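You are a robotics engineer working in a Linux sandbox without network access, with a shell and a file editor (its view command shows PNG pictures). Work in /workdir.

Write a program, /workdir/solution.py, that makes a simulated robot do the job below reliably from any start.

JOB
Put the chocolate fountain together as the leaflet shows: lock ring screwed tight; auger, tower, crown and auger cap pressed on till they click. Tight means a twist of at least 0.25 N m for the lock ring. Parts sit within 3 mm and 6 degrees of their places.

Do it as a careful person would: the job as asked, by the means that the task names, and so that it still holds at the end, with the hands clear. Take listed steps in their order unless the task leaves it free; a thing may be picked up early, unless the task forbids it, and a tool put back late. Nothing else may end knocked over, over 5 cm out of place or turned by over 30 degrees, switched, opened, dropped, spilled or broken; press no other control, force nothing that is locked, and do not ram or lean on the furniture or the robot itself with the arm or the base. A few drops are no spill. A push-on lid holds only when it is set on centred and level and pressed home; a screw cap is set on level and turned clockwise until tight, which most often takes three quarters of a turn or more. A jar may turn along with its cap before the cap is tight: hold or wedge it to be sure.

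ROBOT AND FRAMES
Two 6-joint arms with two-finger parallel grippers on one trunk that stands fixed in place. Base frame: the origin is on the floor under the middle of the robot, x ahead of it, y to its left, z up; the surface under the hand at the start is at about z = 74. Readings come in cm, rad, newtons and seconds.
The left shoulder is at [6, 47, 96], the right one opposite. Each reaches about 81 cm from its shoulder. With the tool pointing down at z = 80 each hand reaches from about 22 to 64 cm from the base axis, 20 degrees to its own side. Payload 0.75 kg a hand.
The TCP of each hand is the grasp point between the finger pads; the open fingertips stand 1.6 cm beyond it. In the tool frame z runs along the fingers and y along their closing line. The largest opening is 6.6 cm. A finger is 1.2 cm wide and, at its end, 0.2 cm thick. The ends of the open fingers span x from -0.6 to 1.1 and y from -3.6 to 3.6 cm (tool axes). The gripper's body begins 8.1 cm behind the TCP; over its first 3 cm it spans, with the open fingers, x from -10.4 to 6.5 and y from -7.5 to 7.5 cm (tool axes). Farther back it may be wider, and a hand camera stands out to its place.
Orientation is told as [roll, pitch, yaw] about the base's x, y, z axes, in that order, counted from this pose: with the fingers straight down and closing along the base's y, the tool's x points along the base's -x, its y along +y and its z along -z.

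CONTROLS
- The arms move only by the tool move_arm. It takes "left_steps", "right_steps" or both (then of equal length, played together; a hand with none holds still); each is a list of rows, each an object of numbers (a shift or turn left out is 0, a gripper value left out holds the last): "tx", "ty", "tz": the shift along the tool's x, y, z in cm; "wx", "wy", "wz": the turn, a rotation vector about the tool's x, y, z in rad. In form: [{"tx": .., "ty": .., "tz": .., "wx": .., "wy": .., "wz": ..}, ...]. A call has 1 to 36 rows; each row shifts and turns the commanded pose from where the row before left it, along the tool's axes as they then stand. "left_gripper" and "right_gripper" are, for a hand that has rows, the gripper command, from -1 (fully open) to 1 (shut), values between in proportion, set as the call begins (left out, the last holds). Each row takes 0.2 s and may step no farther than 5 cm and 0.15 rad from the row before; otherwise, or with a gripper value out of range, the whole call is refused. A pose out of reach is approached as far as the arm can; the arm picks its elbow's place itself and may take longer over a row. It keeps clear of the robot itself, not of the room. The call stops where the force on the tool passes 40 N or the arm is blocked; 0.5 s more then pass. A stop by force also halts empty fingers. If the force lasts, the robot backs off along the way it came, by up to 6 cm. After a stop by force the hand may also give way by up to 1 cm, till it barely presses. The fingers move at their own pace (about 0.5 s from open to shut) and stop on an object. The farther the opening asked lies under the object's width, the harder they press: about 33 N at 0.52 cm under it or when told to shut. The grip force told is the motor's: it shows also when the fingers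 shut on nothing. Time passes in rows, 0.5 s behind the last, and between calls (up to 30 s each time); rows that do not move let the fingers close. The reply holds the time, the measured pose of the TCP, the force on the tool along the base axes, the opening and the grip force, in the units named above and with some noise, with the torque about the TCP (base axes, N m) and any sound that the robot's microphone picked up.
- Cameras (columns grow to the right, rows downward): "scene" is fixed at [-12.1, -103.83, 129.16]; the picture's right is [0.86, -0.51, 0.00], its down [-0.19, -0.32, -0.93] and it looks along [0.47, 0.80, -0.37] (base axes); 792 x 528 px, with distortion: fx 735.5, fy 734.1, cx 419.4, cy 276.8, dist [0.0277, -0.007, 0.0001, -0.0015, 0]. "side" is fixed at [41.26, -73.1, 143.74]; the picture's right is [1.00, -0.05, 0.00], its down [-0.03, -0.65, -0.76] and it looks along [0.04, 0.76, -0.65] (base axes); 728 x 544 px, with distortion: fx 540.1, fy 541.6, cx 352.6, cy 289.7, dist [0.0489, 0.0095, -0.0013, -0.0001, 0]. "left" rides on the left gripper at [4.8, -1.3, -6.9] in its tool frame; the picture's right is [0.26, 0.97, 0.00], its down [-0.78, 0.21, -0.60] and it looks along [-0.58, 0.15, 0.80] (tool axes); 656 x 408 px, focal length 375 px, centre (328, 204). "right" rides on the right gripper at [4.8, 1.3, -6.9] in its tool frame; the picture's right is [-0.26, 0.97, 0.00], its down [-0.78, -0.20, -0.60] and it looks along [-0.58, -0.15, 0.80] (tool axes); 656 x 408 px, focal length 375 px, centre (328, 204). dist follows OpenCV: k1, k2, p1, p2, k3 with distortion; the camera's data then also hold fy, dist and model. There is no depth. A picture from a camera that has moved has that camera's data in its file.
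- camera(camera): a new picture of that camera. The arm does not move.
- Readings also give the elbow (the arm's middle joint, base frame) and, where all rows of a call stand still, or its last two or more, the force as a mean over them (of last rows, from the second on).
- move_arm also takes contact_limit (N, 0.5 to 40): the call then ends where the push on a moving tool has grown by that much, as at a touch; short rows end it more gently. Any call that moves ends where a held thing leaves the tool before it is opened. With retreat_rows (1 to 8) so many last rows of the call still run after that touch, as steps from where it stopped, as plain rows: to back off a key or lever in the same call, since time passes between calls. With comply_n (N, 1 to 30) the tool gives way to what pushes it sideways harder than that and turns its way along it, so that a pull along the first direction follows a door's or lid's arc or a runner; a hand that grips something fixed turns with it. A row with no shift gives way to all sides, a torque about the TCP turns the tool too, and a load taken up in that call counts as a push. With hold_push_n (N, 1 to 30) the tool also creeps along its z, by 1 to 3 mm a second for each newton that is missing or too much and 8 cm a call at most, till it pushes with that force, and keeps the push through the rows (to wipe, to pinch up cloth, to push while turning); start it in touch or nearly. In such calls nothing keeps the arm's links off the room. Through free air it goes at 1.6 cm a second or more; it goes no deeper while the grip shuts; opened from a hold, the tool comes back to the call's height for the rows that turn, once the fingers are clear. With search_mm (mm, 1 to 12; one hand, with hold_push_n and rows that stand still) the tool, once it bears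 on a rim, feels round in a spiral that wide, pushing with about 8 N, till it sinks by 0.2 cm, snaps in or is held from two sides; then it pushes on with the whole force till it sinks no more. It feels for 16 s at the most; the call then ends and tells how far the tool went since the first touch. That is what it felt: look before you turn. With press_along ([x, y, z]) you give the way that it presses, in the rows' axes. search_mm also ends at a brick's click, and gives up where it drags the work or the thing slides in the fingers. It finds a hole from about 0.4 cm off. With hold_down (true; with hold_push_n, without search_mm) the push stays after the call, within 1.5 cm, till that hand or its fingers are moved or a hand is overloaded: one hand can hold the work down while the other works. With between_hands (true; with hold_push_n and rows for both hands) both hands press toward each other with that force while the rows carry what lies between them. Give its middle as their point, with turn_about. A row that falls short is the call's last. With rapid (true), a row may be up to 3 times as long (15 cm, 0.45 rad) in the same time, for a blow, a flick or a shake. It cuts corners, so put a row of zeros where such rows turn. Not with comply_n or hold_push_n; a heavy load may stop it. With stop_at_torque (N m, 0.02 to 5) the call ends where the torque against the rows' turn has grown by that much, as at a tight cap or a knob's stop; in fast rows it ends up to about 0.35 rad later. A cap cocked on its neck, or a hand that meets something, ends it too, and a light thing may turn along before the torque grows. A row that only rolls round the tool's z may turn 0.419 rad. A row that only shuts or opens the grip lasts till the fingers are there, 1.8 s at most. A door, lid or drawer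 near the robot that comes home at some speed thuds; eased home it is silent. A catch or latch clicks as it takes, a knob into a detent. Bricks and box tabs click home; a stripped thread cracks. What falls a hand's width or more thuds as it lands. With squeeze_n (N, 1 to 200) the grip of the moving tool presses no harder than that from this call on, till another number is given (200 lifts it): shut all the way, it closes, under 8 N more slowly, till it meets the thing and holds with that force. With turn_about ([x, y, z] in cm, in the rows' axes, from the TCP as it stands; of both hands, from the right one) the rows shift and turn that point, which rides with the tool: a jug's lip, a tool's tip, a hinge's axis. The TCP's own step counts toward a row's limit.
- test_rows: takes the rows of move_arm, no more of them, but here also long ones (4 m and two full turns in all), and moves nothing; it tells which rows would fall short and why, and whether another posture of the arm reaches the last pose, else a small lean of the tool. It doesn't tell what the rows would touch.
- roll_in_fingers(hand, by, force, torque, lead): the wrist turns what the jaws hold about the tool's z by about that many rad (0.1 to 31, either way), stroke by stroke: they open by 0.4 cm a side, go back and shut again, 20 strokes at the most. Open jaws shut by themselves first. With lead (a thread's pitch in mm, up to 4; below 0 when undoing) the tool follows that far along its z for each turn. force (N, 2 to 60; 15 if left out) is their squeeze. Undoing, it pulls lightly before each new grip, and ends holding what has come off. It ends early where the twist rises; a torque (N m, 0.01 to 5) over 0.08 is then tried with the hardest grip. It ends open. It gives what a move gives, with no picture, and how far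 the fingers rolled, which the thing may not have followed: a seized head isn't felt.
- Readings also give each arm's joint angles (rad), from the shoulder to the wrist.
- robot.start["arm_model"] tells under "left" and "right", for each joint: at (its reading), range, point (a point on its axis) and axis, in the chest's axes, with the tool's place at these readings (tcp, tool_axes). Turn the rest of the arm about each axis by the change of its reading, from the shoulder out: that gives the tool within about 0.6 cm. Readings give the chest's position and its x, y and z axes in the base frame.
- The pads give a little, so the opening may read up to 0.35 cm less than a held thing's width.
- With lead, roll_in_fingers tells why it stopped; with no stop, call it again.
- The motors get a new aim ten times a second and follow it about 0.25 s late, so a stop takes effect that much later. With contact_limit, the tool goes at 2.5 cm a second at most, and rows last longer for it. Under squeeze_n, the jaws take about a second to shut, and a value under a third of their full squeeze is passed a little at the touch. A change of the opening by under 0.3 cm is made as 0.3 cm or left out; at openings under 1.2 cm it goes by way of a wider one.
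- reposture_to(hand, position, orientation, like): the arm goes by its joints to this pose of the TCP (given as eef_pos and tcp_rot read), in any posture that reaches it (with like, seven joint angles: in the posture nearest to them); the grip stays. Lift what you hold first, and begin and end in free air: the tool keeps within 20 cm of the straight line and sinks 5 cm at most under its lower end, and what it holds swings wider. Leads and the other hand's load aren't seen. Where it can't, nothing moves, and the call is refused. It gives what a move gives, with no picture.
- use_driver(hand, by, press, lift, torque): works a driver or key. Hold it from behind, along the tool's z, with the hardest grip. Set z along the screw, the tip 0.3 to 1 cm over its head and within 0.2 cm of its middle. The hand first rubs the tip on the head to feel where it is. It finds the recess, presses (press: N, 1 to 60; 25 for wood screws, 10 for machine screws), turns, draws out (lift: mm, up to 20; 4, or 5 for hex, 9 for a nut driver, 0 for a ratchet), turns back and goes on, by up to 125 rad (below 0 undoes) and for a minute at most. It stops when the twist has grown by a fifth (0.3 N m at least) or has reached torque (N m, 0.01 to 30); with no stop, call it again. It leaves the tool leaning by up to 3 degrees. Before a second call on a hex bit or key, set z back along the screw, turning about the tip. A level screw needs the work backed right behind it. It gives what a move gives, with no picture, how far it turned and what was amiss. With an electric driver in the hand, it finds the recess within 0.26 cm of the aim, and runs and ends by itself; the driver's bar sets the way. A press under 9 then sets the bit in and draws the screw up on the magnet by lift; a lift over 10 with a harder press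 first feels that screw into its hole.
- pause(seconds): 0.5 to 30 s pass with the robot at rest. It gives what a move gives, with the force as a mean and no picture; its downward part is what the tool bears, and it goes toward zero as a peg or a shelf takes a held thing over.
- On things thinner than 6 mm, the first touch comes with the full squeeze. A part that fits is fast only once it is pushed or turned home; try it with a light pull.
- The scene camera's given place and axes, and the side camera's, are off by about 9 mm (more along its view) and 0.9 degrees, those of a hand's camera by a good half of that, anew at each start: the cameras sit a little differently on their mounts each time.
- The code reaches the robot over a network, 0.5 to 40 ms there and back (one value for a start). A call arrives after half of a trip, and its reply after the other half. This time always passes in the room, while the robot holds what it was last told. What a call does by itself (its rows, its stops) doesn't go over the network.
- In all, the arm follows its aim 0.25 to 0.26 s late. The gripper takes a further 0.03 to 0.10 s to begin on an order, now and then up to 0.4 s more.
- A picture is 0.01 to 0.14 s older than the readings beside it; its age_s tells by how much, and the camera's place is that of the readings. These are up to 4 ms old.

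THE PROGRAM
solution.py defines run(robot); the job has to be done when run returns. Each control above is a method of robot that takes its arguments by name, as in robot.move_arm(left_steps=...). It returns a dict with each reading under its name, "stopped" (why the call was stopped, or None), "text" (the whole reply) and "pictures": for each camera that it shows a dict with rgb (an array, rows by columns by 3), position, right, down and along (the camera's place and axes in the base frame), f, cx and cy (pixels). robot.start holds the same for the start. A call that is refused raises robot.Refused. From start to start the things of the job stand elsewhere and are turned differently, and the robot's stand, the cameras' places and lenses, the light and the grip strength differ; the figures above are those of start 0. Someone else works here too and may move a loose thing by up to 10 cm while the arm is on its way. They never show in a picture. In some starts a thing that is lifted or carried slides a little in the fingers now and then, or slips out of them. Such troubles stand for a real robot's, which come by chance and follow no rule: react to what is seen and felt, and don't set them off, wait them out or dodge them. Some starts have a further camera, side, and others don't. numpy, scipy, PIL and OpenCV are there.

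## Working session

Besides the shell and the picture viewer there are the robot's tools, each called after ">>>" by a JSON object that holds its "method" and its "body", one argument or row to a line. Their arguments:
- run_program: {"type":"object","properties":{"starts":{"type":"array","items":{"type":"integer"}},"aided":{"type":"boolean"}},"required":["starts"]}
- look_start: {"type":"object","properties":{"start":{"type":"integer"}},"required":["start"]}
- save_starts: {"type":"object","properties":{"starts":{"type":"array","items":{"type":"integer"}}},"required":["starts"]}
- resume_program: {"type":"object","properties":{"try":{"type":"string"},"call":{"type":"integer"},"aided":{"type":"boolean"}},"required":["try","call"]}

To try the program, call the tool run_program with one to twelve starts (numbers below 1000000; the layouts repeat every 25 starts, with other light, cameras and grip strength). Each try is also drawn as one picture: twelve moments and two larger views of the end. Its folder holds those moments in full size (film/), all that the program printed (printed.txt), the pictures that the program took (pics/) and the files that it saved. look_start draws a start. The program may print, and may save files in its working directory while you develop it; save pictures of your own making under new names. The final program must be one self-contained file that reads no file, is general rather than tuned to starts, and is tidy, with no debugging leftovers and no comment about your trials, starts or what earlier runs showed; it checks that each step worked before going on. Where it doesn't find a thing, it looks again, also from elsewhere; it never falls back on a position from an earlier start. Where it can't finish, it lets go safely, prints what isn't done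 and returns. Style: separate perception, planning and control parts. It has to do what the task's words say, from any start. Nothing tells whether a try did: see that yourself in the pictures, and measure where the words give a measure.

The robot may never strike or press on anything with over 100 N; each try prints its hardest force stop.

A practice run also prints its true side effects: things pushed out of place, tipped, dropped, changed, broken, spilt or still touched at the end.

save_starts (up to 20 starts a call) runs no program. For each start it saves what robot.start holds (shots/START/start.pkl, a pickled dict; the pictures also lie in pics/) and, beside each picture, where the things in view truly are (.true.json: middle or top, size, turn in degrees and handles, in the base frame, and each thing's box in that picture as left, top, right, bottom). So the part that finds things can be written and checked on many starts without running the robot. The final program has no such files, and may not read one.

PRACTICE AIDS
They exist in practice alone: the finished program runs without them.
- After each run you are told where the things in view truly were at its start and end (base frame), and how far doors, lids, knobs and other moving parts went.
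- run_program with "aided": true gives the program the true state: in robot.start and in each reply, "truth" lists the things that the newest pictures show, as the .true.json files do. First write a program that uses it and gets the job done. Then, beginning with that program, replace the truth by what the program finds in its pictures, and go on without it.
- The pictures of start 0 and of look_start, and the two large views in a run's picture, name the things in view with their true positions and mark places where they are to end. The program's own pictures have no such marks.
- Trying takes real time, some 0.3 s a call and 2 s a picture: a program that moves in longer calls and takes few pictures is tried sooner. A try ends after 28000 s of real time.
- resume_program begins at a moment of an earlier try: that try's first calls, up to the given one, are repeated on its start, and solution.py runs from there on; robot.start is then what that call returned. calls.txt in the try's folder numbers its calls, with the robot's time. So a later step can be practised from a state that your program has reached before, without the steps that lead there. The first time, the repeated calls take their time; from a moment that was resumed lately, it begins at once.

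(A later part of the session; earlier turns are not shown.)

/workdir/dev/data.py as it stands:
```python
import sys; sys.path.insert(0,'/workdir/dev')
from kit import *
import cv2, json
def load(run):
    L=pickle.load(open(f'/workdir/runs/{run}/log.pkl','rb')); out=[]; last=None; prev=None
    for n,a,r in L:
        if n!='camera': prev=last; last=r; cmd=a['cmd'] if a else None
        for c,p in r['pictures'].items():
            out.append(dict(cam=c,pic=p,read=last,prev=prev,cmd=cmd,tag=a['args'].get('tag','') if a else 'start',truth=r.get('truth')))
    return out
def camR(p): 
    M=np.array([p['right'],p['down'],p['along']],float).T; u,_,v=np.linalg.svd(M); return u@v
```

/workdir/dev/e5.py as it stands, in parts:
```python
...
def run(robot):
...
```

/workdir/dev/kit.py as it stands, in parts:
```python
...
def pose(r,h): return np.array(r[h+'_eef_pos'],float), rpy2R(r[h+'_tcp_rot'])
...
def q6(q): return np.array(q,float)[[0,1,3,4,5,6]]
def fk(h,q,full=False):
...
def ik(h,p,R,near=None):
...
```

View /workdir/dev/v.png

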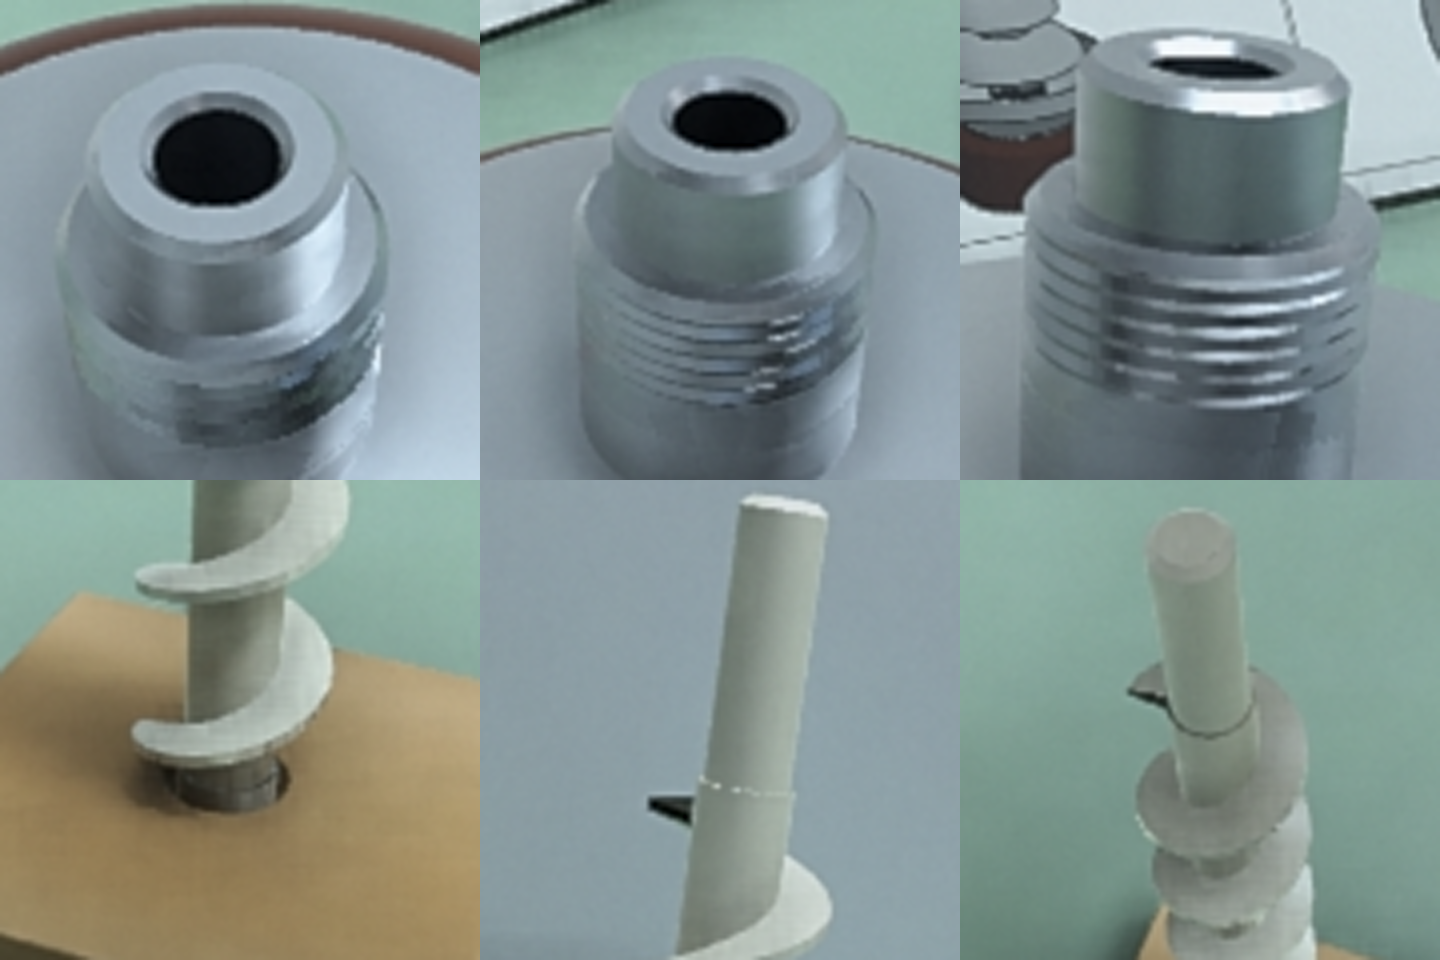

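View /workdir/dev/v2.png

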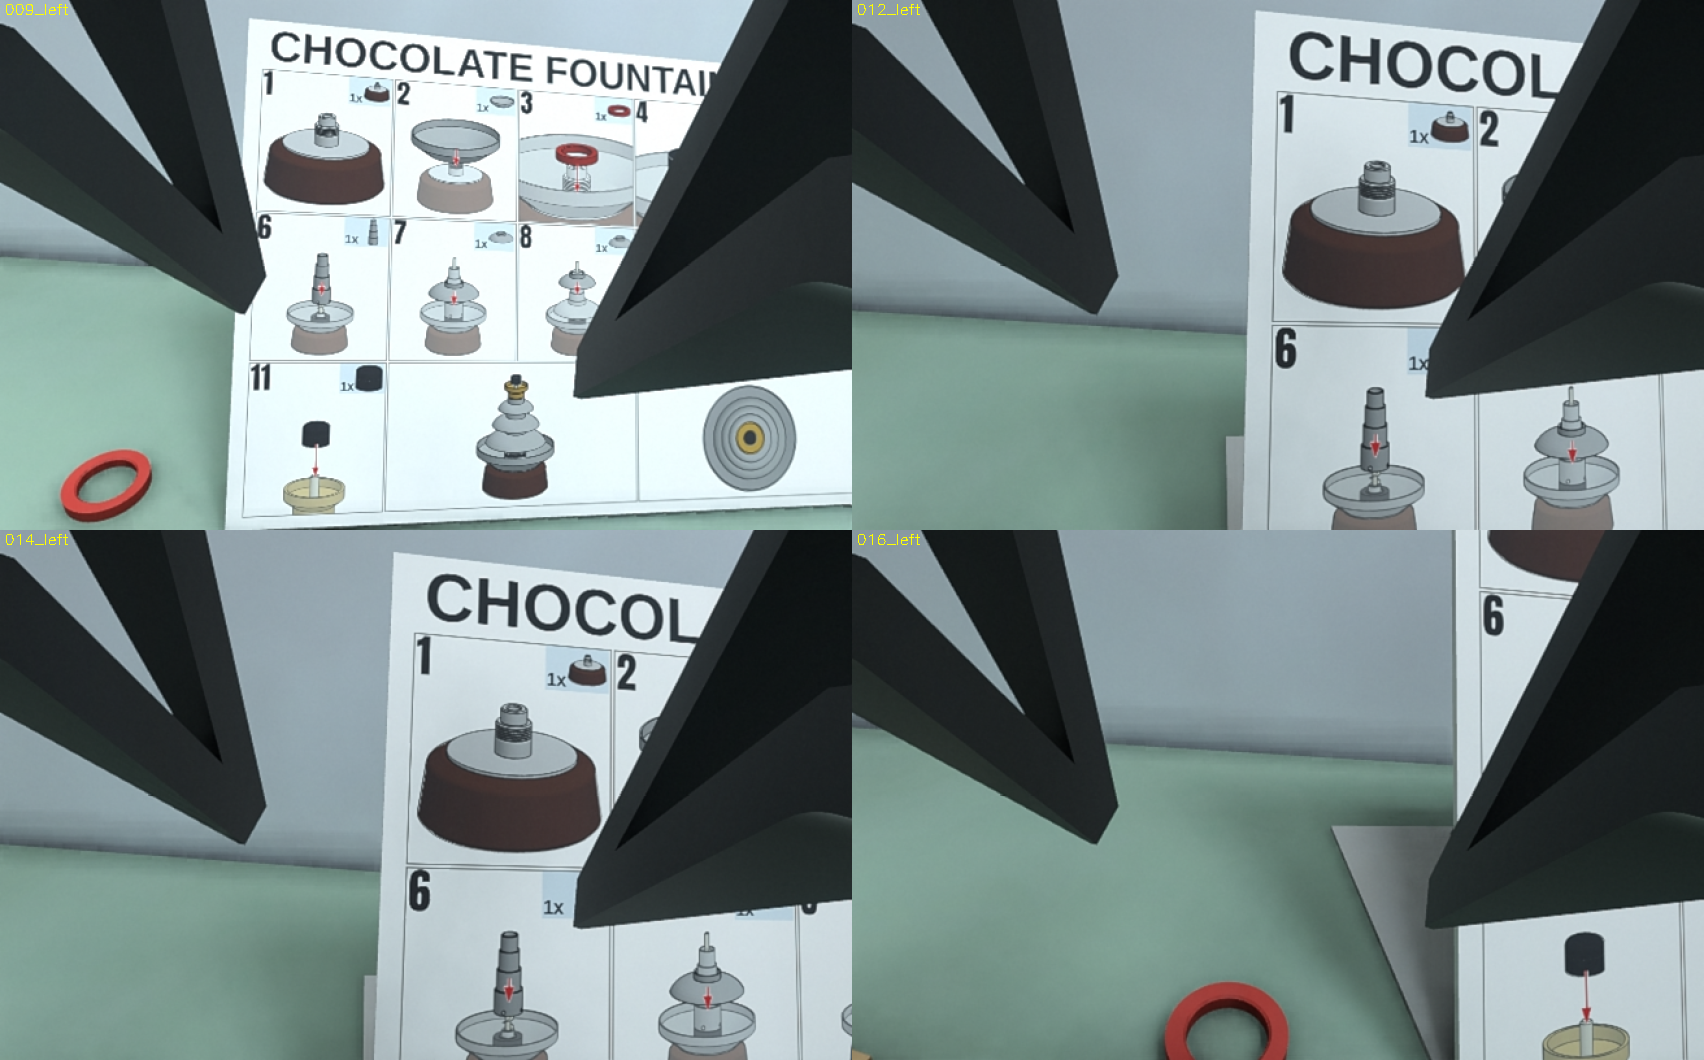

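```bash
cd /workdir/dev; cat e4.py; python - <<'E'
from data import *
np.set_printoptions(linewidth=220,suppress=True,precision=2)
L=pickle.load(open('/workdir/runs/006_start0/log.pkl','rb'))
prev=None;pc=None
for i,(n,a,r) in enumerate(L[1:75]):
    if n=='camera': continue
    h=a['args'].get('h','left'); q=q6(r[h+'_joint angles']); qc=ik(h,*a['cmd'][h],near=q)
    if prev is not None: print(i,'dcmd',np.degrees(qc-pc),'dq',np.degrees(q-prev),'lag',np.degrees(qc-q))
    prev=q;pc=qc
print(L[5][2]['text']); print(L[5][2].keys()); print(L[5][2]['left_joint angles'],L[5][2]['left_eef_pos'])
E
```

```text
import io,contextlib
def run(robot):
    k=Kit(robot); out=[]
    with contextlib.redirect_stdout(io.StringIO()):
        k.go('right',[30,-45,106],tilted(0,-10))
        h='left'; R=tilted(-42,30); p=np.array([45,8,95.]); k.go(h,p,R); q0=ik(h,p,R)
        def goq(q,tag,**kw):
            r=k.go(h,*fk(h,q),**kw); out.append((tag,q.copy(),q6(r[h+'_joint angles']),pose(r,h),r[h+'_contact_force'],r['t']))
        for j in range(6):
            for d in [-4,-2,-1,-.5,0,.2,.4,.6,.8,1,1.2,1.,.8,.6,.4,.2,0,-.2,-.4,-.6,-.8,-1,-1.2,-1.4,0]:
                q=q0.copy(); q[j]+=np.radians(d); goq(q,(j,d))
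        for i in range(4): goq(q0,('still',i),pad=10)
        rng=np.random.default_rng(0)
        for i in range(30):
            goq(q0+np.radians(rng.choice([-1,1],6)*rng.uniform(2,4,6)),('away',i)); goq(q0,('back',i),n=None) if 0 else goq(q0,('back',i),step=[3,.6,.2][i%3],turn=[.12,.02,.007][i%3])
    pickle.dump(out,open('out.pkl','wb'))Traceback (most recent call last):
  File "<stdin>", line 3, in <module>
FileNotFoundError: [Errno 2] No such file or directory: '/workdir/runs/006_start0/log.pkl'
```

```bash
cd /workdir/dev; python - <<'E'
from data import *
np.set_printoptions(linewidth=220,suppress=True,precision=2)
O=pickle.load(open('/workdir/runs/006_start0/out.pkl','rb'))
q0=O[4][1]; print(np.degrees(q0))
for o in O[:50]: print(o[0],np.degrees(o[2]-q0),o[4],o[5])
for o in O[150:154]: print(o[0],np.degrees(o[2]-q0),o[4],o[5])
for a,o in list(zip(O[154::2],O[155::2]))[:15]: print(o[0],np.sign(a[1]-q0).astype(int),np.degrees(o[2]-q0)*np.sign(a[1]-q0))
L=pickle.load(open('/workdir/runs/007_start0/log.pkl','rb'))
print(L[3][2]['text']); print(L[3][2].keys()); print(L[3][2]['left_joint angles'],L[3][2]['left_eef_pos'],L[3][2]['left_tcp_rot'])
E
```

```text
[45.66 21.82 86.33 -2.74 41.94  5.21]
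(0, -4) [-3.95  0.36 -0.61 -0.07  0.29  0.12] [3.0, -2.0, 0.8] 6.0
(0, -2) [-2.35  0.3  -0.56 -0.18  0.35  0.  ] [1.7, -1.6, -0.3] 6.8
(0, -1) [-1.26  0.3  -0.44 -0.18  0.35  0.17] [1.4, -0.6, 0.2] 7.5
(0, -0.5) [-0.86  0.3  -0.56 -0.24  0.29  0.17] [3.7, -1.5, 1.1] 8.3
(0, 0) [-0.17  0.3  -0.33 -0.47  0.18  0.46] [3.5, -2.4, 1.6] 9.2
(0, 0.2) [-0.06  0.3  -0.33 -0.47  0.06  0.46] [2.9, -2.8, 0.6] 9.9
(0, 0.4) [ 0.12  0.3  -0.21 -0.35 -0.05  0.46] [2.3, -1.1, 0.8] 10.6
(0, 0.6) [ 0.23  0.3  -0.21 -0.35 -0.05  0.46] [3.2, -2.7, 0.8] 11.4
(0, 0.8) [ 0.52  0.3  -0.21 -0.35 -0.05  0.46] [1.4, -1.2, 1.0] 12.1
(0, 1) [ 0.75  0.3  -0.21 -0.35  0.06  0.46] [2.0, -1.4, -0.2] 12.9
(0, 1.2) [ 1.03  0.3  -0.21 -0.47  0.18  0.4 ] [1.9, -2.7, -0.2] 13.7
(0, 1.0) [ 1.03  0.3  -0.21 -0.35  0.18  0.4 ] [1.9, -2.8, 0.1] 14.4
(0, 0.8) [ 1.03  0.3  -0.21 -0.24  0.29  0.29] [2.0, -1.5, -0.6] 15.1
(0, 0.6) [ 0.86  0.3  -0.21 -0.07  0.29  0.  ] [0.5, -1.0, -1.7] 15.8
(0, 0.4) [ 0.63  0.3  -0.21 -0.07  0.35  0.  ] [-2.7, 1.8, -1.9] 16.6
(0, 0.2) [ 0.52  0.3  -0.21  0.05  0.35  0.  ] [0.8, -1.7, 0.2] 17.3
(0, 0) [ 0.35  0.3  -0.21  0.16  0.46 -0.23] [-0.1, -2.0, -0.5] 18.0
(0, -0.2) [ 0.06  0.3  -0.21 -0.18  0.35  0.12] [2.0, -2.0, 0.4] 19.0
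(0, -0.4) [ 0.06  0.3  -0.21 -0.58  0.18  0.4 ] [2.6, -4.4, 0.6] 19.7
(0, -0.6) [-0.17  0.3  -0.21 -0.58  0.18  0.4 ] [0.3, -1.4, -0.2] 20.4
(0, -0.8) [-0.34  0.3  -0.16 -0.47  0.18  0.4 ] [2.9, -4.2, 0.8] 21.2
(0, -1) [-0.57  0.3  -0.16 -0.35  0.29  0.4 ] [-0.6, -1.4, -0.2] 21.9
(0, -1.2) [-0.74  0.3  -0.16 -0.24  0.29  0.12] [3.3, -3.1, 0.5] 22.6
(0, -1.4) [-1.09  0.3  -0.16 -0.07  0.46  0.12] [-0.1, -0.2, -0.2] 23.4
(0, 0) [-0.28  0.3  -0.04 -0.07  0.18  0.  ] [4.5, -4.3, 0.5] 24.1
(1, -4) [-0.28 -3.02 -0.04 -0.07  0.46  0.12] [2.7, -2.1, -2.3] 25.0
(1, -2) [-0.17 -2.39 -0.04 -0.24  0.46  0.  ] [-1.9, 3.2, 0.0] 25.8
(1, -1) [-0.17 -1.54 -0.04 -0.35  0.29  0.29] [-1.0, 1.9, 2.5] 26.7
(1, -0.5) [-0.17 -1.02 -0.04 -0.18  0.35 -0.11] [-2.3, 2.4, 1.3] 27.4
(1, 0) [-0.17 -0.22 -0.04 -0.35  0.69  0.12] [-4.2, 4.8, 0.1] 28.1
(1, 0.2) [-0.17  0.07 -0.04 -0.35  0.69  0.17] [-4.2, 6.6, 0.2] 28.9
(1, 0.4) [-0.17  0.07 -0.04 -0.47  0.29  0.17] [-1.6, 3.1, 2.1] 29.6
(1, 0.6) [-0.17  0.3  -0.04 -0.47  0.18  0.29] [-2.5, 3.0, 0.6] 30.3
(1, 0.8) [-0.17  0.47 -0.04 -0.47  0.18  0.29] [-1.5, 1.8, 1.8] 31.1
(1, 1) [-0.17  0.7  -0.04 -0.35  0.35  0.29] [-4.0, 5.2, -0.7] 32.0
(1, 1.2) [-0.17  0.76 -0.04 -0.18  0.46  0.12] [-3.2, 3.8, 0.4] 32.7
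(1, 1.0) [-0.17  0.76 -0.04 -0.07  0.75  0.  ] [-5.8, 6.4, -0.4] 33.5
(1, 0.8) [-0.17  0.76 -0.04 -0.24  0.46  0.17] [1.4, -0.7, -0.6] 34.2
(1, 0.6) [-0.17  0.76 -0.04 -0.24  0.58  0.17] [-1.3, 1.2, -0.6] 34.9
(1, 0.4) [-0.17  0.76 -0.04 -0.18  0.46  0.  ] [2.4, -2.0, -0.5] 35.7
(1, 0.2) [-0.17  0.76 -0.04 -0.35  0.69  0.12] [0.0, 0.3, -0.7] 36.5
(1, 0) [-0.17  0.76 -0.16 -0.47  0.75  0.17] [-0.4, 0.9, -3.0] 37.2
(1, -0.2) [-0.17  0.76 -0.44 -0.47  1.15  0.29] [-1.3, 2.0, -2.6] 38.0
(1, -0.4) [-0.17  0.58 -0.44 -0.18  0.69  0.  ] [4.9, -4.2, -1.5] 38.7
(1, -0.6) [-0.17  0.58 -0.44 -0.07  0.69 -0.11] [2.7, -3.8, -3.0] 39.4
(1, -0.8) [-0.17  0.3  -0.44 -0.07  0.86 -0.11] [4.9, -4.2, -0.7] 40.1
(1, -1) [-0.17 -0.05 -0.44 -0.07  0.58 -0.11] [4.8, -4.4, -2.7] 40.9
(1, -1.2) [-0.17 -0.22 -0.44 -0.47  0.75  0.17] [3.5, -3.3, -1.8] 41.6
(1, -1.4) [-0.17 -0.22 -0.44 -0.47  1.15  0.17] [1.2, -0.3, -4.3] 42.4
(1, 0) [-0.17 -0.22 -0.44 -0.47  0.46  0.17] [2.1, -1.5, 1.7] 43.1
('still', 0) [-0.06 -0.1  -0.21 -0.47  0.98  0.29] [-3.4, 4.9, 0.1] 120.0
('still', 1) [-0.06 -0.1  -0.21 -0.47  0.98  0.29] [-4.0, 5.5, -0.8] 122.7
('still', 2) [-0.06 -0.1  -0.21 -0.47  0.98  0.29] [-3.5, 4.7, -1.3] 125.5
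('still', 3) [-0.06 -0.1  -0.21 -0.47  0.98  0.29] [-3.2, 4.5, -0.9] 128.2
('back', 0) [ 1  1  1 -1 -1 -1] [ 0.46  0.76  0.25  0.35 -0.46 -0.12]
('back', 1) [ 1  1 -1  1  1 -1] [ 0.63  1.16  0.84 -0.07  0.75 -0.12]
('back', 2) [-1 -1 -1 -1 -1 -1] [ 0.28  0.5   0.16  0.47 -0.46 -0.29]
('back', 3) [ 1  1 -1  1  1  1] [ 0.46  1.1   0.56 -0.24  0.58  0.69]
('back', 4) [-1 -1  1  1 -1  1] [ 0.17  0.33  0.25 -0.24 -0.29  0.69]
('back', 5) [-1  1 -1 -1  1  1] [0.28 0.87 0.56 0.47 0.69 0.58]
('back', 6) [ 1 -1  1 -1  1 -1] [0.35 0.73 0.59 0.35 0.46 0.11]
('back', 7) [ 1  1  1 -1  1  1] [0.46 0.76 0.59 0.24 0.29 0.17]
('back', 8) [-1 -1 -1  1 -1 -1] [ 0.17  0.62 -0.07 -0.18 -0.35 -0.12]
('back', 9) [-1 -1 -1  1 -1  1] [ 0.17  1.13 -0.19  0.22 -0.18  0.46]
('back', 10) [ 1  1  1  1  1 -1] [ 0.46  0.7   0.76 -0.18  0.06 -0.  ]
('back', 11) [-1  1 -1 -1 -1 -1] [ 0.34  0.7  -0.07 -0.05 -0.06  0.11]
('back', 12) [ 1 -1  1  1 -1  1] [0.35 0.9  1.16 0.33 0.45 0.29]
('back', 13) [-1 -1 -1  1  1 -1] [ 0.57  0.73 -0.07  0.33 -0.11  0.51]
('back', 14) [-1  1 -1 -1 -1 -1] [ 0.34  0.87  0.04  0.24  0.05 -0.17]
t: 5.5
left_eef_pos: [38.06, 15.32, 104.06]
left_tcp_rot: [0.0, 0.002, 0.002]
left_contact_force: [-4.7, 6.7, -2.5]
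left_wrist_torque: [-0.07, -0.01, -0.08]
left_width: 6.61
left_finger_force: 0.0
left_joint angles: [0.778, 0.321, 0.0, 1.201, 0.002, 1.62, 0.78]
left_elbow: [16.8, 36.41, 122.61]
right_eef_pos: [27.77, -4.43, 109.15]
right_tcp_rot: [-0.012, -1.035, 1.231]
right_contact_force: [-2.8, -5.7, -1.4]
right_wrist_torque: [-0.12, 0.08, 0.0]
right_width: 6.61
right_finger_force: 0.1
right_joint angles: [1.033, -0.14, 0.0, 1.953, 0.483, 0.339, -0.562]
right_elbow: [6.91, -45.5, 126.49]
right joints allow a turn about the tool's z of: [3.665, -2.443]
chest position: [0.0, -0.01, 96.0]
chest axes: [[1.0, 0.0, 0.0], [0.0, 1.0, 0.0], [0.0, 0.0, 1.0]]
dict_keys(['stopped', 'text', 't', 'left_eef_pos', 'left_tcp_rot', 'left_contact_force', 'left_wrist_torque', 'left_width', 'left_finger_force', 'left_joint angles', 'left_elbow', 'right_eef_pos', 'right_tcp_rot', 'right_contact_force', 'right_wrist_torque', 'right_width', 'right_finger_force', 'right_joint angles', 'right_elbow', "right joints allow a turn about the tool's z of", 'chest position', 'chest axes', 'pictures'])
[0.778, 0.321, 0.0, 1.201, 0.002, 1.62, 0.78] [38.06, 15.32, 104.06] [0.0, 0.002, 0.002]
```

```bash
cd /workdir/dev; python - <<'E'
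from vis import *
d=pickle.load(open('/workdir/shots/0/start.pkl','rb'))
print({k:v for k,v in d['pictures']['side'].items() if k!='rgb'})
def ray(p,uv):
    K=np.array([[p['f'],0,p['cx']],[0,p.get('fy',p['f']),p['cy']],[0,0,1]])
    x=cv2.undistortPoints(np.array([[uv]],float),K,np.array(p.get('dist',[0]*5),float))[0,0]
    return np.array(p['position']),camR(p)@np.r_[x,1]
def onz(p,uv,z): c,r=ray(p,uv); return (c+r*(z-c[2])/r[2]).round(1)
s=d['pictures']['side']
for uv in[(300,153),(500,158),(240,230),(202,540),(690,450)]: print(uv,onz(s,uv,74))
for z in(74,78,83,88): print(z,[onz(s,uv,z) for uv in[(228,134),(185,430),(170,540)]])
E
python - <<'E'
import cv2,numpy as np,glob
a=[cv2.resize(cv2.imread(f'/workdir/shots/{s}/pics/000_scene.png'),(792,528)) for s in(0,2)]
b=[cv2.resize(cv2.imread(f),(792,528)) for f in sorted(glob.glob('/workdir/shots/*/pics/000_side.png'))[1:3]]
cv2.imwrite('/workdir/dev/v.png',np.vstack([np.hstack(a),np.hstack(b)]))
E
python - <<'E'
import pickle
d=pickle.load(open('/workdir/shots/0/start.pkl','rb'))
print(d['arm_model']['left'])
E
```

```text
{'position': array([ 41.26, -73.1 , 143.74]), 'right': array([ 0.9988, -0.049 ,  0.    ]), 'down': array([-0.0318, -0.6487, -0.7604]), 'along': array([ 0.0373,  0.7595, -0.6495]), 'f': 540.1, 'cx': 352.6, 'cy': 289.7, 'fy': 541.6, 'dist': array([ 0.0489,  0.0095, -0.0013, -0.0001,  0.    ]), 'model': 'radial', 'age_s': 0.088}
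(300, 153) [33.4 67.9 74. ]
(500, 158) [88.5 62.  74. ]
(240, 230) [20.7 30.5 74. ]
(202, 540) [ 23.6 -39.7  74. ]
(690, 450) [ 92.4 -29.7  74. ]
74 [array([11.9, 81. , 74. ]), array([ 18.3, -23. ,  74. ]), array([ 19.6, -39.5,  74. ])]
78 [array([13.6, 72.1, 78. ]), array([ 19.6, -25.8,  78. ]), array([ 20.8, -41.4,  78. ])]
83 [array([15.7, 61.1, 83. ]), array([ 21.2, -29.4,  83. ]), array([ 22.4, -43.8,  83. ])]
88 [array([17.8, 50. , 88. ]), array([ 22.9, -33. ,  88. ]), array([ 23.9, -46.2,  88. ])]
{'at': [0.73548, 0.24766, 0.0, 1.44985, 0.00087, 1.46677, 0.73304], 'range': [[-3.05433, 3.05433], [-1.81514, 1.22173], [0.0, 0.0], [0.03491, 3.10669], [-3.05433, 3.05433], [-1.8326, 2.19911], [-3.05433, 3.05433]], 'point': [[6.0, 47.0, -4.8], [6.0, 47.0, 0.0], [6.0, 47.0, 0.0], [15.73, 38.19, 27.63], [30.44, 24.88, 25.1], [37.8, 18.23, 23.84], [37.62, 18.38, 13.36]], 'axis': [[0.0, 0.0, -1.0], [0.6709, 0.7415, 0.0], [0.0, 0.0, 0.0], [0.6709, 0.7415, 0.0], [-0.7356, 0.6655, 0.1263], [0.6708, 0.7416, -0.0008], [0.0173, -0.0146, 0.9997]], 'slides': [False, False, False, False, False, False, False], 'tcp': [37.46, 18.52, 3.87], 'tool_axes': [[-0.9999, 0.0014, 0.0166], [0.0017, 0.9999, 0.0145], [-0.0165, 0.0146, -0.9998]]}
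```

View /workdir/dev/v.png

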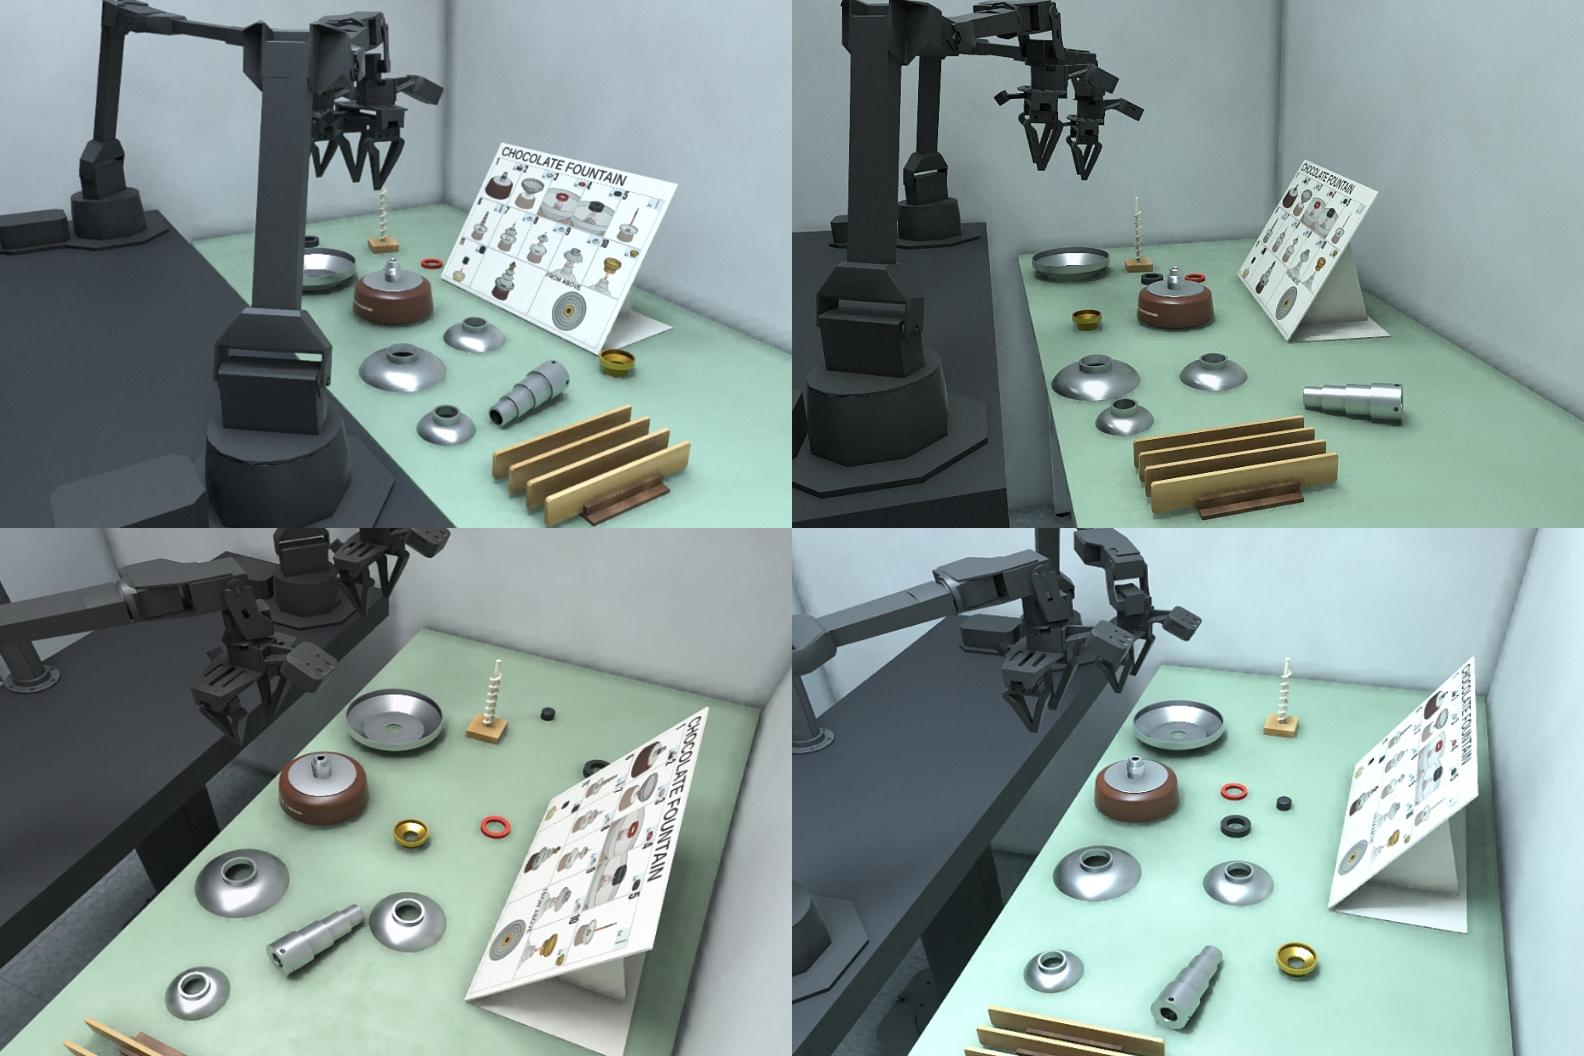

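```bash
cd /workdir/dev; cat e5.py; python - <<'E'
from data import *
np.set_printoptions(linewidth=220,suppress=True,precision=2)
X=[];Y=[]
for run in('007_start0','005_start0','005_start2','005_start25'):
  L=pickle.load(open(f'/workdir/runs/{run}/log.pkl','rb')); x=[];y=[]
  for i,(n,a,r) in enumerate(L[1:]):
    if n!='move': continue
    if r['stopped'] or 'reach' in r['text']:
        if run[2]=='7': break
        continue
    h=a['args']['h']; q=q6(r[h+'_joint angles']); q=ik(h,*pose(r,h),near=q); 
    if q is None: continue
    qc=ik(h,*a['cmd'][h],near=q)
    if qc is None: continue
    p,R,P,A=fk(h,q,True); J=np.vstack([np.cross(A,p-P).T/100,A.T]); tau=-J.T@np.r_[r[h+'_contact_force'],r[h+'_wrist_torque']]
    x.append(qc-q);y.append(tau)
    if run[2]=='7': print(i,np.degrees(qc-q),tau,r[h+'_contact_force'],r[h+'_wrist_torque'])
  x=np.array(x);y=np.array(y); print(run,len(x),(x*y).sum(0)/(x*x).sum(0),(y*y).sum(0)/(x*y).sum(0),np.degrees(np.median(abs(x),0)),np.median(abs(y),0))
E
```

```text
import io,contextlib
def run(robot):
    k=Kit(robot); out=[]
    with contextlib.redirect_stdout(io.StringIO()):
        k.go('right',[35,-25,104],tilted(50,30))
        k.go('left',[38,15,104],tilted(0,0))
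        k.look('right',(38,15,112),30,70,60,tag='g')
        k.go('left',[38,15,104],tilted(-110,0)); k.cam('right','g'); k.cam('side')
        k.go('left',[38,15,104],tilted(-40,0)); k.cam('right','g'); k.cam('side')
        k.go('left',[38,15,104],tilted(60,0)); k.cam('right','g'); k.cam('side')
        k.go('right',[35,-25,104],tilted(50,30)); k.go('right',[30,-45,106],tilted(0,-10))
        h='left'
        k.go(h,[38,30,104],tilted(0,0)); k.go(h,[38,58,100],tilted(0,0),left_gripper=1)
        for p,R in(([38,58,78],tilted(15,0)),([62,55,78],tilted(5,40))):
            p=np.array(p,float); k.go(h,p+[0,0,6],R); k.go(h,p,R)
            for dz in(1,2,2.5,3,3.5,4,5,6,7,8,6,4,2,0):
                r=k.go(h,p-[0,0,dz],R,pad=2); out.append((k.cmd[h],r))
            k.go(h,p+[0,0,3],R); k.go(h,p,R)
            r=k.go(h,p-[0,0,6],R,step=.3,contact_limit=4); out.append((k.cmd[h],r)); k.cmd[h]=pose(r,h)
            r=k.go(h,k.cmd[h][0]+[0,0,3],k.cmd[h][1]); out.append((k.cmd[h],r))
            r=k.go(h,k.cmd[h][0]+[0,0,-2.5],k.cmd[h][1]); out.append((k.cmd[h],r))
            r=k.go(h,*k.cmd[h],pad=15,hold_push_n=20,press_along=(R.T@[0,0,-1.]).tolist()); out.append((k.cmd[h],r))
            r=k.go(h,*k.cmd[h],pad=3); out.append((k.cmd[h],r))
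            k.cmd[h]=pose(r,h); r=k.go(h,k.cmd[h][0]+[0,0,8],k.cmd[h][1]); out.append((k.cmd[h],r))
    pickle.dump(out,open('out.pkl','wb')); k.save()
0 [-0.07 -0.54  0.07  0.11  0.41  0.01] [ 0.04  0.3   2.31 -0.19  1.24 -0.06] [5.1, 3.9, 2.5] [-0.07, 0.09, -0.05]
1 [ 0.36  0.44 -0.7  -0.08  0.18  0.36] [-0.07 -0.72 -2.41 -0.06 -1.6   0.06] [-5.8, 5.7, -3.1] [-0.06, 0.02, -0.06]
2 [ 0.45  0.75 -1.34 -0.08 -0.15  0.67] [ 0.05  0.02 -1.89  0.11 -0.94 -0.03] [-2.8, -5.7, -1.4] [-0.12, 0.08, 0.0]
4 [ 0.21 -0.    0.23  0.12  0.03 -0.57] [ 0.02 -0.27 -0.55 -0.02 -0.3  -0.08] [-1.2, 1.0, -0.9] [0.0, -0.01, 0.08]
7 [ 0.18 -0.15  0.4   0.1  -0.49  0.35] [ 0.28 -0.61 -2.1   0.1  -1.41  0.05] [-4.6, 5.6, -2.7] [-0.05, 0.01, -0.05]
10 [ 0.17 -0.12  0.34 -0.04 -0.38  0.35] [ 0.29 -0.63 -2.26  0.18 -1.49  0.04] [-5.1, 6.1, -3.0] [-0.04, -0.09, -0.04]
13 [ 0.05 -0.23 -0.21 -0.99  0.66  0.5 ] [ 0.07  0.04  1.5  -0.22  1.   -0.12] [3.7, 3.0, 0.9] [0.09, -0.04, -0.12]
14 [ 0.45  0.6  -1.4  -0.9   0.77  1.01] [-0.14 -0.31 -1.77 -0.07 -0.67  0.08] [-4.5, -0.1, -3.5] [0.06, -0.09, 0.07]
15 [-0.37 -0.63  0.38 -0.04 -0.06 -0.6 ] [ 0.09  0.45  2.31  0.02  1.3  -0.06] [6.1, -3.2, 2.9] [0.04, 0.06, 0.06]
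16 [-1.6   0.34 -0.74 -1.67 -0.33 -0.16] [-2.63  1.86 -1.87 -0.91 -1.76 -0.51] [-8.7, -12.4, 2.3] [1.17, -0.3, 0.52]
17 [-2.22  0.04  0.52 -1.68 -0.09  1.31] [-3.48  2.47  1.07 -0.44 -0.07  0.17] [0.8, -9.9, 6.9] [1.27, 0.01, -0.15]
18 [-2.04  0.59  0.31 -2.32 -0.6   1.4 ] [-0.7   1.31  0.99 -0.16  0.17 -0.02] [1.4, -1.8, 3.4] [0.2, 0.05, 0.02]
19 [-2.03  0.54  0.25 -2.43 -0.44  1.38] [-2.71  2.65  0.94 -0.14 -0.    0.09] [0.6, -7.9, 7.7] [1.26, 0.02, -0.07]
20 [-2.09  0.36  0.14 -2.23 -0.19  1.32] [-2.36  2.32  0.53 -0.13 -0.14  0.06] [-0.1, -7.1, 7.2] [1.08, 0.02, -0.05]
21 [-2.08  0.37  0.1  -2.05 -0.27  1.25] [-2.4   2.19  0.14 -0.05 -0.18  0.07] [-1.1, -7.5, 7.0] [1.27, -0.1, -0.06]
22 [-2.07  0.89  0.04 -2.08 -0.72  1.17] [-1.77  4.62  0.   -0.31 -1.48  0.09] [-4.0, -6.3, 18.0] [0.16, 0.4, -0.1]
23 [-1.98  1.73 -0.03 -2.31 -1.39  1.47] [-1.67  7.28 -0.37 -0.31 -2.55  0.13] [-8.2, -7.1, 29.1] [-0.05, 0.58, -0.14]
007_start0 17 [ 61.31 175.48  82.27   7.6   80.56   3.8 ] [ 71.1  292.1  291.22  16.45 202.68  21.46] [0.45 0.44 0.31 0.99 0.38 0.67] [0.29 0.72 1.5  0.14 1.   0.07]
005_start0 64 [ 10.9  -13.98 117.24   3.08 -14.15   3.57] [  358.1   -291.73   223.3     98.56 -2352.91     8.33] [0.22 0.46 0.5  0.49 0.34 0.51] [0.19 0.42 1.99 0.12 1.17 0.05]
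005_start2 64 [ 17.15  -7.22 112.91   1.52   9.3    5.52] [ 221.61 -860.72  228.46  144.38 4177.94   11.72] [0.2  0.35 0.69 0.56 0.35 0.44] [0.21 0.39 2.06 0.12 1.2  0.07]
005_start25 64 [  5.72 -11.05  91.64   3.46 -23.25   3.57] [  348.97  -530.64   224.74    45.12 -1405.29     9.88] [0.23 0.32 0.62 0.5  0.29 0.49] [0.2  0.34 1.95 0.1  1.19 0.06]
```

```bash
cd /workdir/dev; python - <<'E'
from data import *
np.set_printoptions(linewidth=220,suppress=True,precision=2)
O=pickle.load(open(f'/workdir/runs/007_start0/out.pkl','rb')); h='left'
for i,(cmd,r) in enumerate(O):
    q=q6(r[h+'_joint angles']); q=ik(h,*pose(r,h),near=q); qc=ik(h,*cmd,near=q)
    p,R,P,A=fk(h,q,True); J=np.vstack([np.cross(A,p-P).T/100,A.T]); tau=-J.T@np.r_[r[h+'_contact_force'],r[h+'_wrist_torque']]
    print(i,p,np.degrees(qc-q),tau,r[h+'_contact_force'],(r['stopped'] or '')[:20])
print(O[14][1]['text'][:400]); print(O[17][1]['text'][:600])
E
```

```text
0 [38.73 56.46 77.4 ] [-2.03  0.54  0.25 -2.43 -0.44  1.38] [-2.71  2.65  0.94 -0.14 -0.    0.09] [0.6, -7.9, 7.7] 
1 [38.67 56.47 76.26] [-2.09  0.36  0.14 -2.23 -0.19  1.32] [-2.36  2.32  0.53 -0.13 -0.14  0.06] [-0.1, -7.1, 7.2] 
2 [38.61 56.5  75.75] [-2.08  0.37  0.1  -2.05 -0.27  1.25] [-2.4   2.19  0.14 -0.05 -0.18  0.07] [-1.1, -7.5, 7.0] 
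3 [38.59 56.5  75.54] [-2.07  0.89  0.04 -2.08 -0.72  1.17] [-1.77  4.62  0.   -0.31 -1.48  0.09] [-4.0, -6.3, 18.0] 
4 [38.61 56.52 75.52] [-1.98  1.73 -0.03 -2.31 -1.39  1.47] [-1.67  7.28 -0.37 -0.31 -2.55  0.13] [-8.2, -7.1, 29.1] 
5 [38.6  56.45 75.58] [-2.09  2.68 -0.03 -2.27 -2.51  1.31] [ 0.25  0.06 -0.7   0.01 -0.36 -0.07] [-2.2, -0.1, 1.3] stopped in row 3 (le
6 [38.63 56.48 75.52] [-2.05  4.36 -0.25 -2.31 -3.81  1.39] [ 0.34  7.23 -0.67  0.08 -2.63 -0.03] [-10.6, -2.1, 29.3] 
7 [38.6  56.45 75.57] [-2.09  6.19 -0.39 -2.26 -5.73  1.3 ] [-0.36  0.01 -1.34 -0.07 -0.76 -0.01] [-3.3, -2.1, 2.3] stopped in row 2 (le
8 [38.64 56.49 75.52] [-2.04  7.95 -0.76 -2.31 -6.89  1.46] [ 0.27  7.94 -1.04  0.04 -3.03 -0.08] [-12.4, -3.0, 32.6] 
9 [38.6  56.46 75.57] [-2.07  9.85 -1.1  -2.28 -8.61  1.33] [-0.43  0.48 -0.63  0.01 -0.53  0.06] [-1.9, -1.7, 3.0] stopped in row 2 (le
10 [38.37 56.38 76.86] [-2.05  8.36 -0.37 -2.22 -8.61  1.47] [-0.23 -0.89  0.58 -0.12  0.65 -0.01] [2.9, 0.1, -4.5] 
11 [38.16 56.32 78.8 ] [-2.09  8.11  0.   -1.93 -9.01  1.18] [-0.17 -1.32 -0.63 -0.06  0.1   0.01] [0.3, -0.4, -4.2] 
12 [37.99 56.34 80.85] [-1.98  7.99  0.4  -1.77 -9.41  1.21] [-0.47 -1.35 -0.38 -0.19  0.31  0.01] [1.5, -1.0, -4.8] 
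13 [38.05 56.33 82.71] [-2.02  7.32  1.11 -1.67 -9.44  0.9 ] [-0.91 -1.74 -0.69 -0.21  0.31  0.07] [1.8, -2.1, -5.9] 
14 [38.85 56.48 77.79] [-2.27  9.96 -0.42 -1.79 -8.58  0.79] [-0.28  0.76  0.41 -0.11 -0.05 -0.02] [0.4, -0.8, 2.4] 
15 [38.31 56.32 79.97] [ 0.09 -1.22 -0.29 -0.21 -0.06  0.25] [-0.35 -1.2  -0.87 -0.2  -0.11 -0.05] [-0.2, -1.3, -3.3] 
16 [38.86 56.48 78.18] [ 0.05 -0.34  0.29 -0.15 -0.31  0.34] [-0.77  0.56 -0.54 -0.13 -0.41 -0.04] [-1.8, -3.0, 2.7] 
17 [38.95 56.54 75.56] [ 0.15 -4.71  0.2  -0.53  4.37  0.79] [-0.23  6.09  0.07 -0.09 -1.84 -0.01] [-6.9, -2.7, 23.4] 
18 [38.95 56.54 75.56] [ 0.15 -4.71  0.2  -0.53  4.37  0.79] [-0.06  5.84 -0.3  -0.07 -1.98 -0.04] [-7.7, -2.5, 23.1] 
19 [38.37 56.36 81.92] [-0.03 -2.21 -0.88  0.02  1.54  0.33] [-0.28 -1.2  -0.64 -0.04  0.09  0.05] [0.4, -0.6, -3.8] 
20 [61.47 55.66 75.89] [ 0.81 -1.08 -0.05  0.24 -0.2  -0.17] [-0.4   2.75  0.4  -0.02 -0.19 -0.01] [-4.0, -1.3, 6.5] 
21 [61.86 55.72 75.81] [ 0.81 -0.24  0.06 -0.93 -0.19  1.17] [ 0.55  5.78 -0.21 -0.02 -0.03 -0.02] [-12.7, -0.9, 15.0] 
22 [62.02 55.79 75.78] [ 0.89  0.23  0.16  4.8  -0.27 -4.6 ] [ 0.45  8.77 -0.12 -0.02 -0.12 -0.02] [-18.4, -2.0, 22.5] 
23 [62.16 55.8  75.75] [ 0.83  0.75  0.07  4.03 -0.11 -3.9 ] [ 0.57 10.21  0.13  0.01 -0.06  0.01] [-20.5, -2.1, 25.8] 
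24 [62.26 55.83 75.75] [ 0.83  1.35 -0.17  1.08 -0.11 -0.8 ] [ 0.79 12.25  0.55 -0.03 -0.05 -0.03] [-23.2, -2.3, 30.4] 
25 [62.4  55.82 75.81] [ 0.78  2.01 -0.28  2.78  0.   -2.13] [ 0.18  0.87  0.88  0.02 -0.12  0.04] [1.4, 0.5, 1.0] stopped in row 2 (le
26 [62.52 55.84 75.78] [ 0.85  3.3  -0.63  9.61  0.3  -8.95] [ 0.65  5.9  -0.11 -0.01  0.12 -0.01] [-12.7, -0.9, 15.1] 
27 [62.95 55.93 75.72] [ 0.84  4.18 -0.5   7.56  0.5  -7.08] [ 1.45  9.83  0.01 -0.06  0.14 -0.04] [-20.7, -0.8, 24.8] 
28 [63.36 55.96 75.81] [ 0.85  5.32 -0.46  9.65  0.78 -8.63] [-0.45  0.99  0.81 -0.01 -0.41 -0.  ] [1.0, -0.6, 1.3] stopped in row 3 (le
29 [63.54 56.03 75.76] [ 0.83  6.56 -0.88  7.81  1.18 -6.93] [ 0.33  5.07 -0.04 -0.01 -0.01 -0.01] [-10.8, -1.2, 12.8] 
30 [63.15 55.99 76.03] [  0.88   4.38  -0.03  13.85   0.97 -12.85] [-0.33 -2.41  0.11  0.02 -0.1   0.02] [5.5, 0.4, -6.2] 
31 [63.   55.97 77.95] [  0.89   4.27  -0.2   15.21   0.25 -14.31] [-0.36 -2.81 -0.37  0.02 -0.02  0.01] [4.8, 0.2, -6.4] 
32 [62.69 55.84 79.86] [  0.89   4.39  -0.51  16.47  -0.63 -15.59] [ 0.17 -1.82 -0.05 -0.    0.15 -0.  ] [3.8, 0.8, -4.3] 
33 [62.49 55.8  81.72] [ 0.91  4.28 -0.35  7.9  -1.44 -7.09] [ 0.41 -2.37 -0.58  0.06  0.05  0.04] [3.0, 1.2, -5.1] 
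34 [63.1  55.93 77.11] [  0.88   5.98  -0.8   19.34   1.11 -18.39] [ 0.23  1.64 -0.32  0.    0.15 -0.  ] [-4.7, -0.4, 4.5] 
35 [62.93 55.98 78.75] [  0.02  -1.64  -0.08 -26.76   0.37  26.16] [ 0.16 -1.79  0.    0.03  0.13  0.03] [3.9, 0.9, -4.3] 
36 [63.22 55.93 77.42] [-0.04 -0.42  0.29 -3.64 -0.1   3.94] [ 0.41  1.16  0.   -0.02  0.16 -0.02] [-2.5, 0.2, 2.9] 
37 [63.9  56.1  75.71] [ -0.01  -3.79   1.8  -30.54  -2.76  30.35] [ 0.77  8.21 -0.18 -0.07 -0.07 -0.07] [-18.3, -1.6, 20.8] 
38 [63.9  56.1  75.71] [ -0.01  -3.79   1.8  -30.54  -2.76  30.35] [ 0.93  8.09 -0.41 -0.05  0.04 -0.04] [-18.9, -1.4, 20.8] 
39 [63.03 55.88 80.71] [ 0.09 -2.71 -0.57 -7.22  0.05  7.05] [-0.42 -0.88 -0.14  0.04 -0.05  0.04] [1.5, -0.5, -2.0] 
t: 49.1
left_eef_pos: [38.85, 56.48, 77.79]
left_tcp_rot: [-0.017, -0.018, 0.234]
left_contact_force: [0.4, -0.8, 2.4]
left_wrist_torque: [-0.01, 0.09, 0.02]
left_width: 0.0
left_finger_force: 0.0
left_joint angles: [-0.291, 0.361, 0.0, 2.149, 0.031, 0.618, -0.084]
left_elbow: [21.51, 51.59, 122.01]
right_eef_pos: [29.61, -44.9, 105.6]
right_tcp_rot: [0.019, 0.18, 0.01]
right_contact_force: [-1.0,
t: 54.3
left_eef_pos: [38.95, 56.54, 75.56]
left_tcp_rot: [-0.02, -0.016, 0.232]
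left_contact_force: [-6.9, -2.7, 23.4]
left_mean force: [-5.23, -2.89, 17.4]
left_wrist_torque: [-0.13, 0.41, 0.0]
left_width: 0.0
left_finger_force: 0.2
left_joint angles: [-0.293, 0.429, 0.0, 2.145, 0.037, 0.555, -0.093]
left_elbow: [23.09, 52.19, 120.82]
right_eef_pos: [29.61, -44.9, 105.6]
right_tcp_rot: [0.019, 0.18, 0.01]
right_contact_force: [-2.5, -0.1, -1.3]
right_mean force: [-1.63, -0.09, -0.77]
right_wrist_torque: [-0.02, -0.05, -0.05]
right_width: 6.61
right_finger_force: 0.1
right_joint angles: [0.06
```

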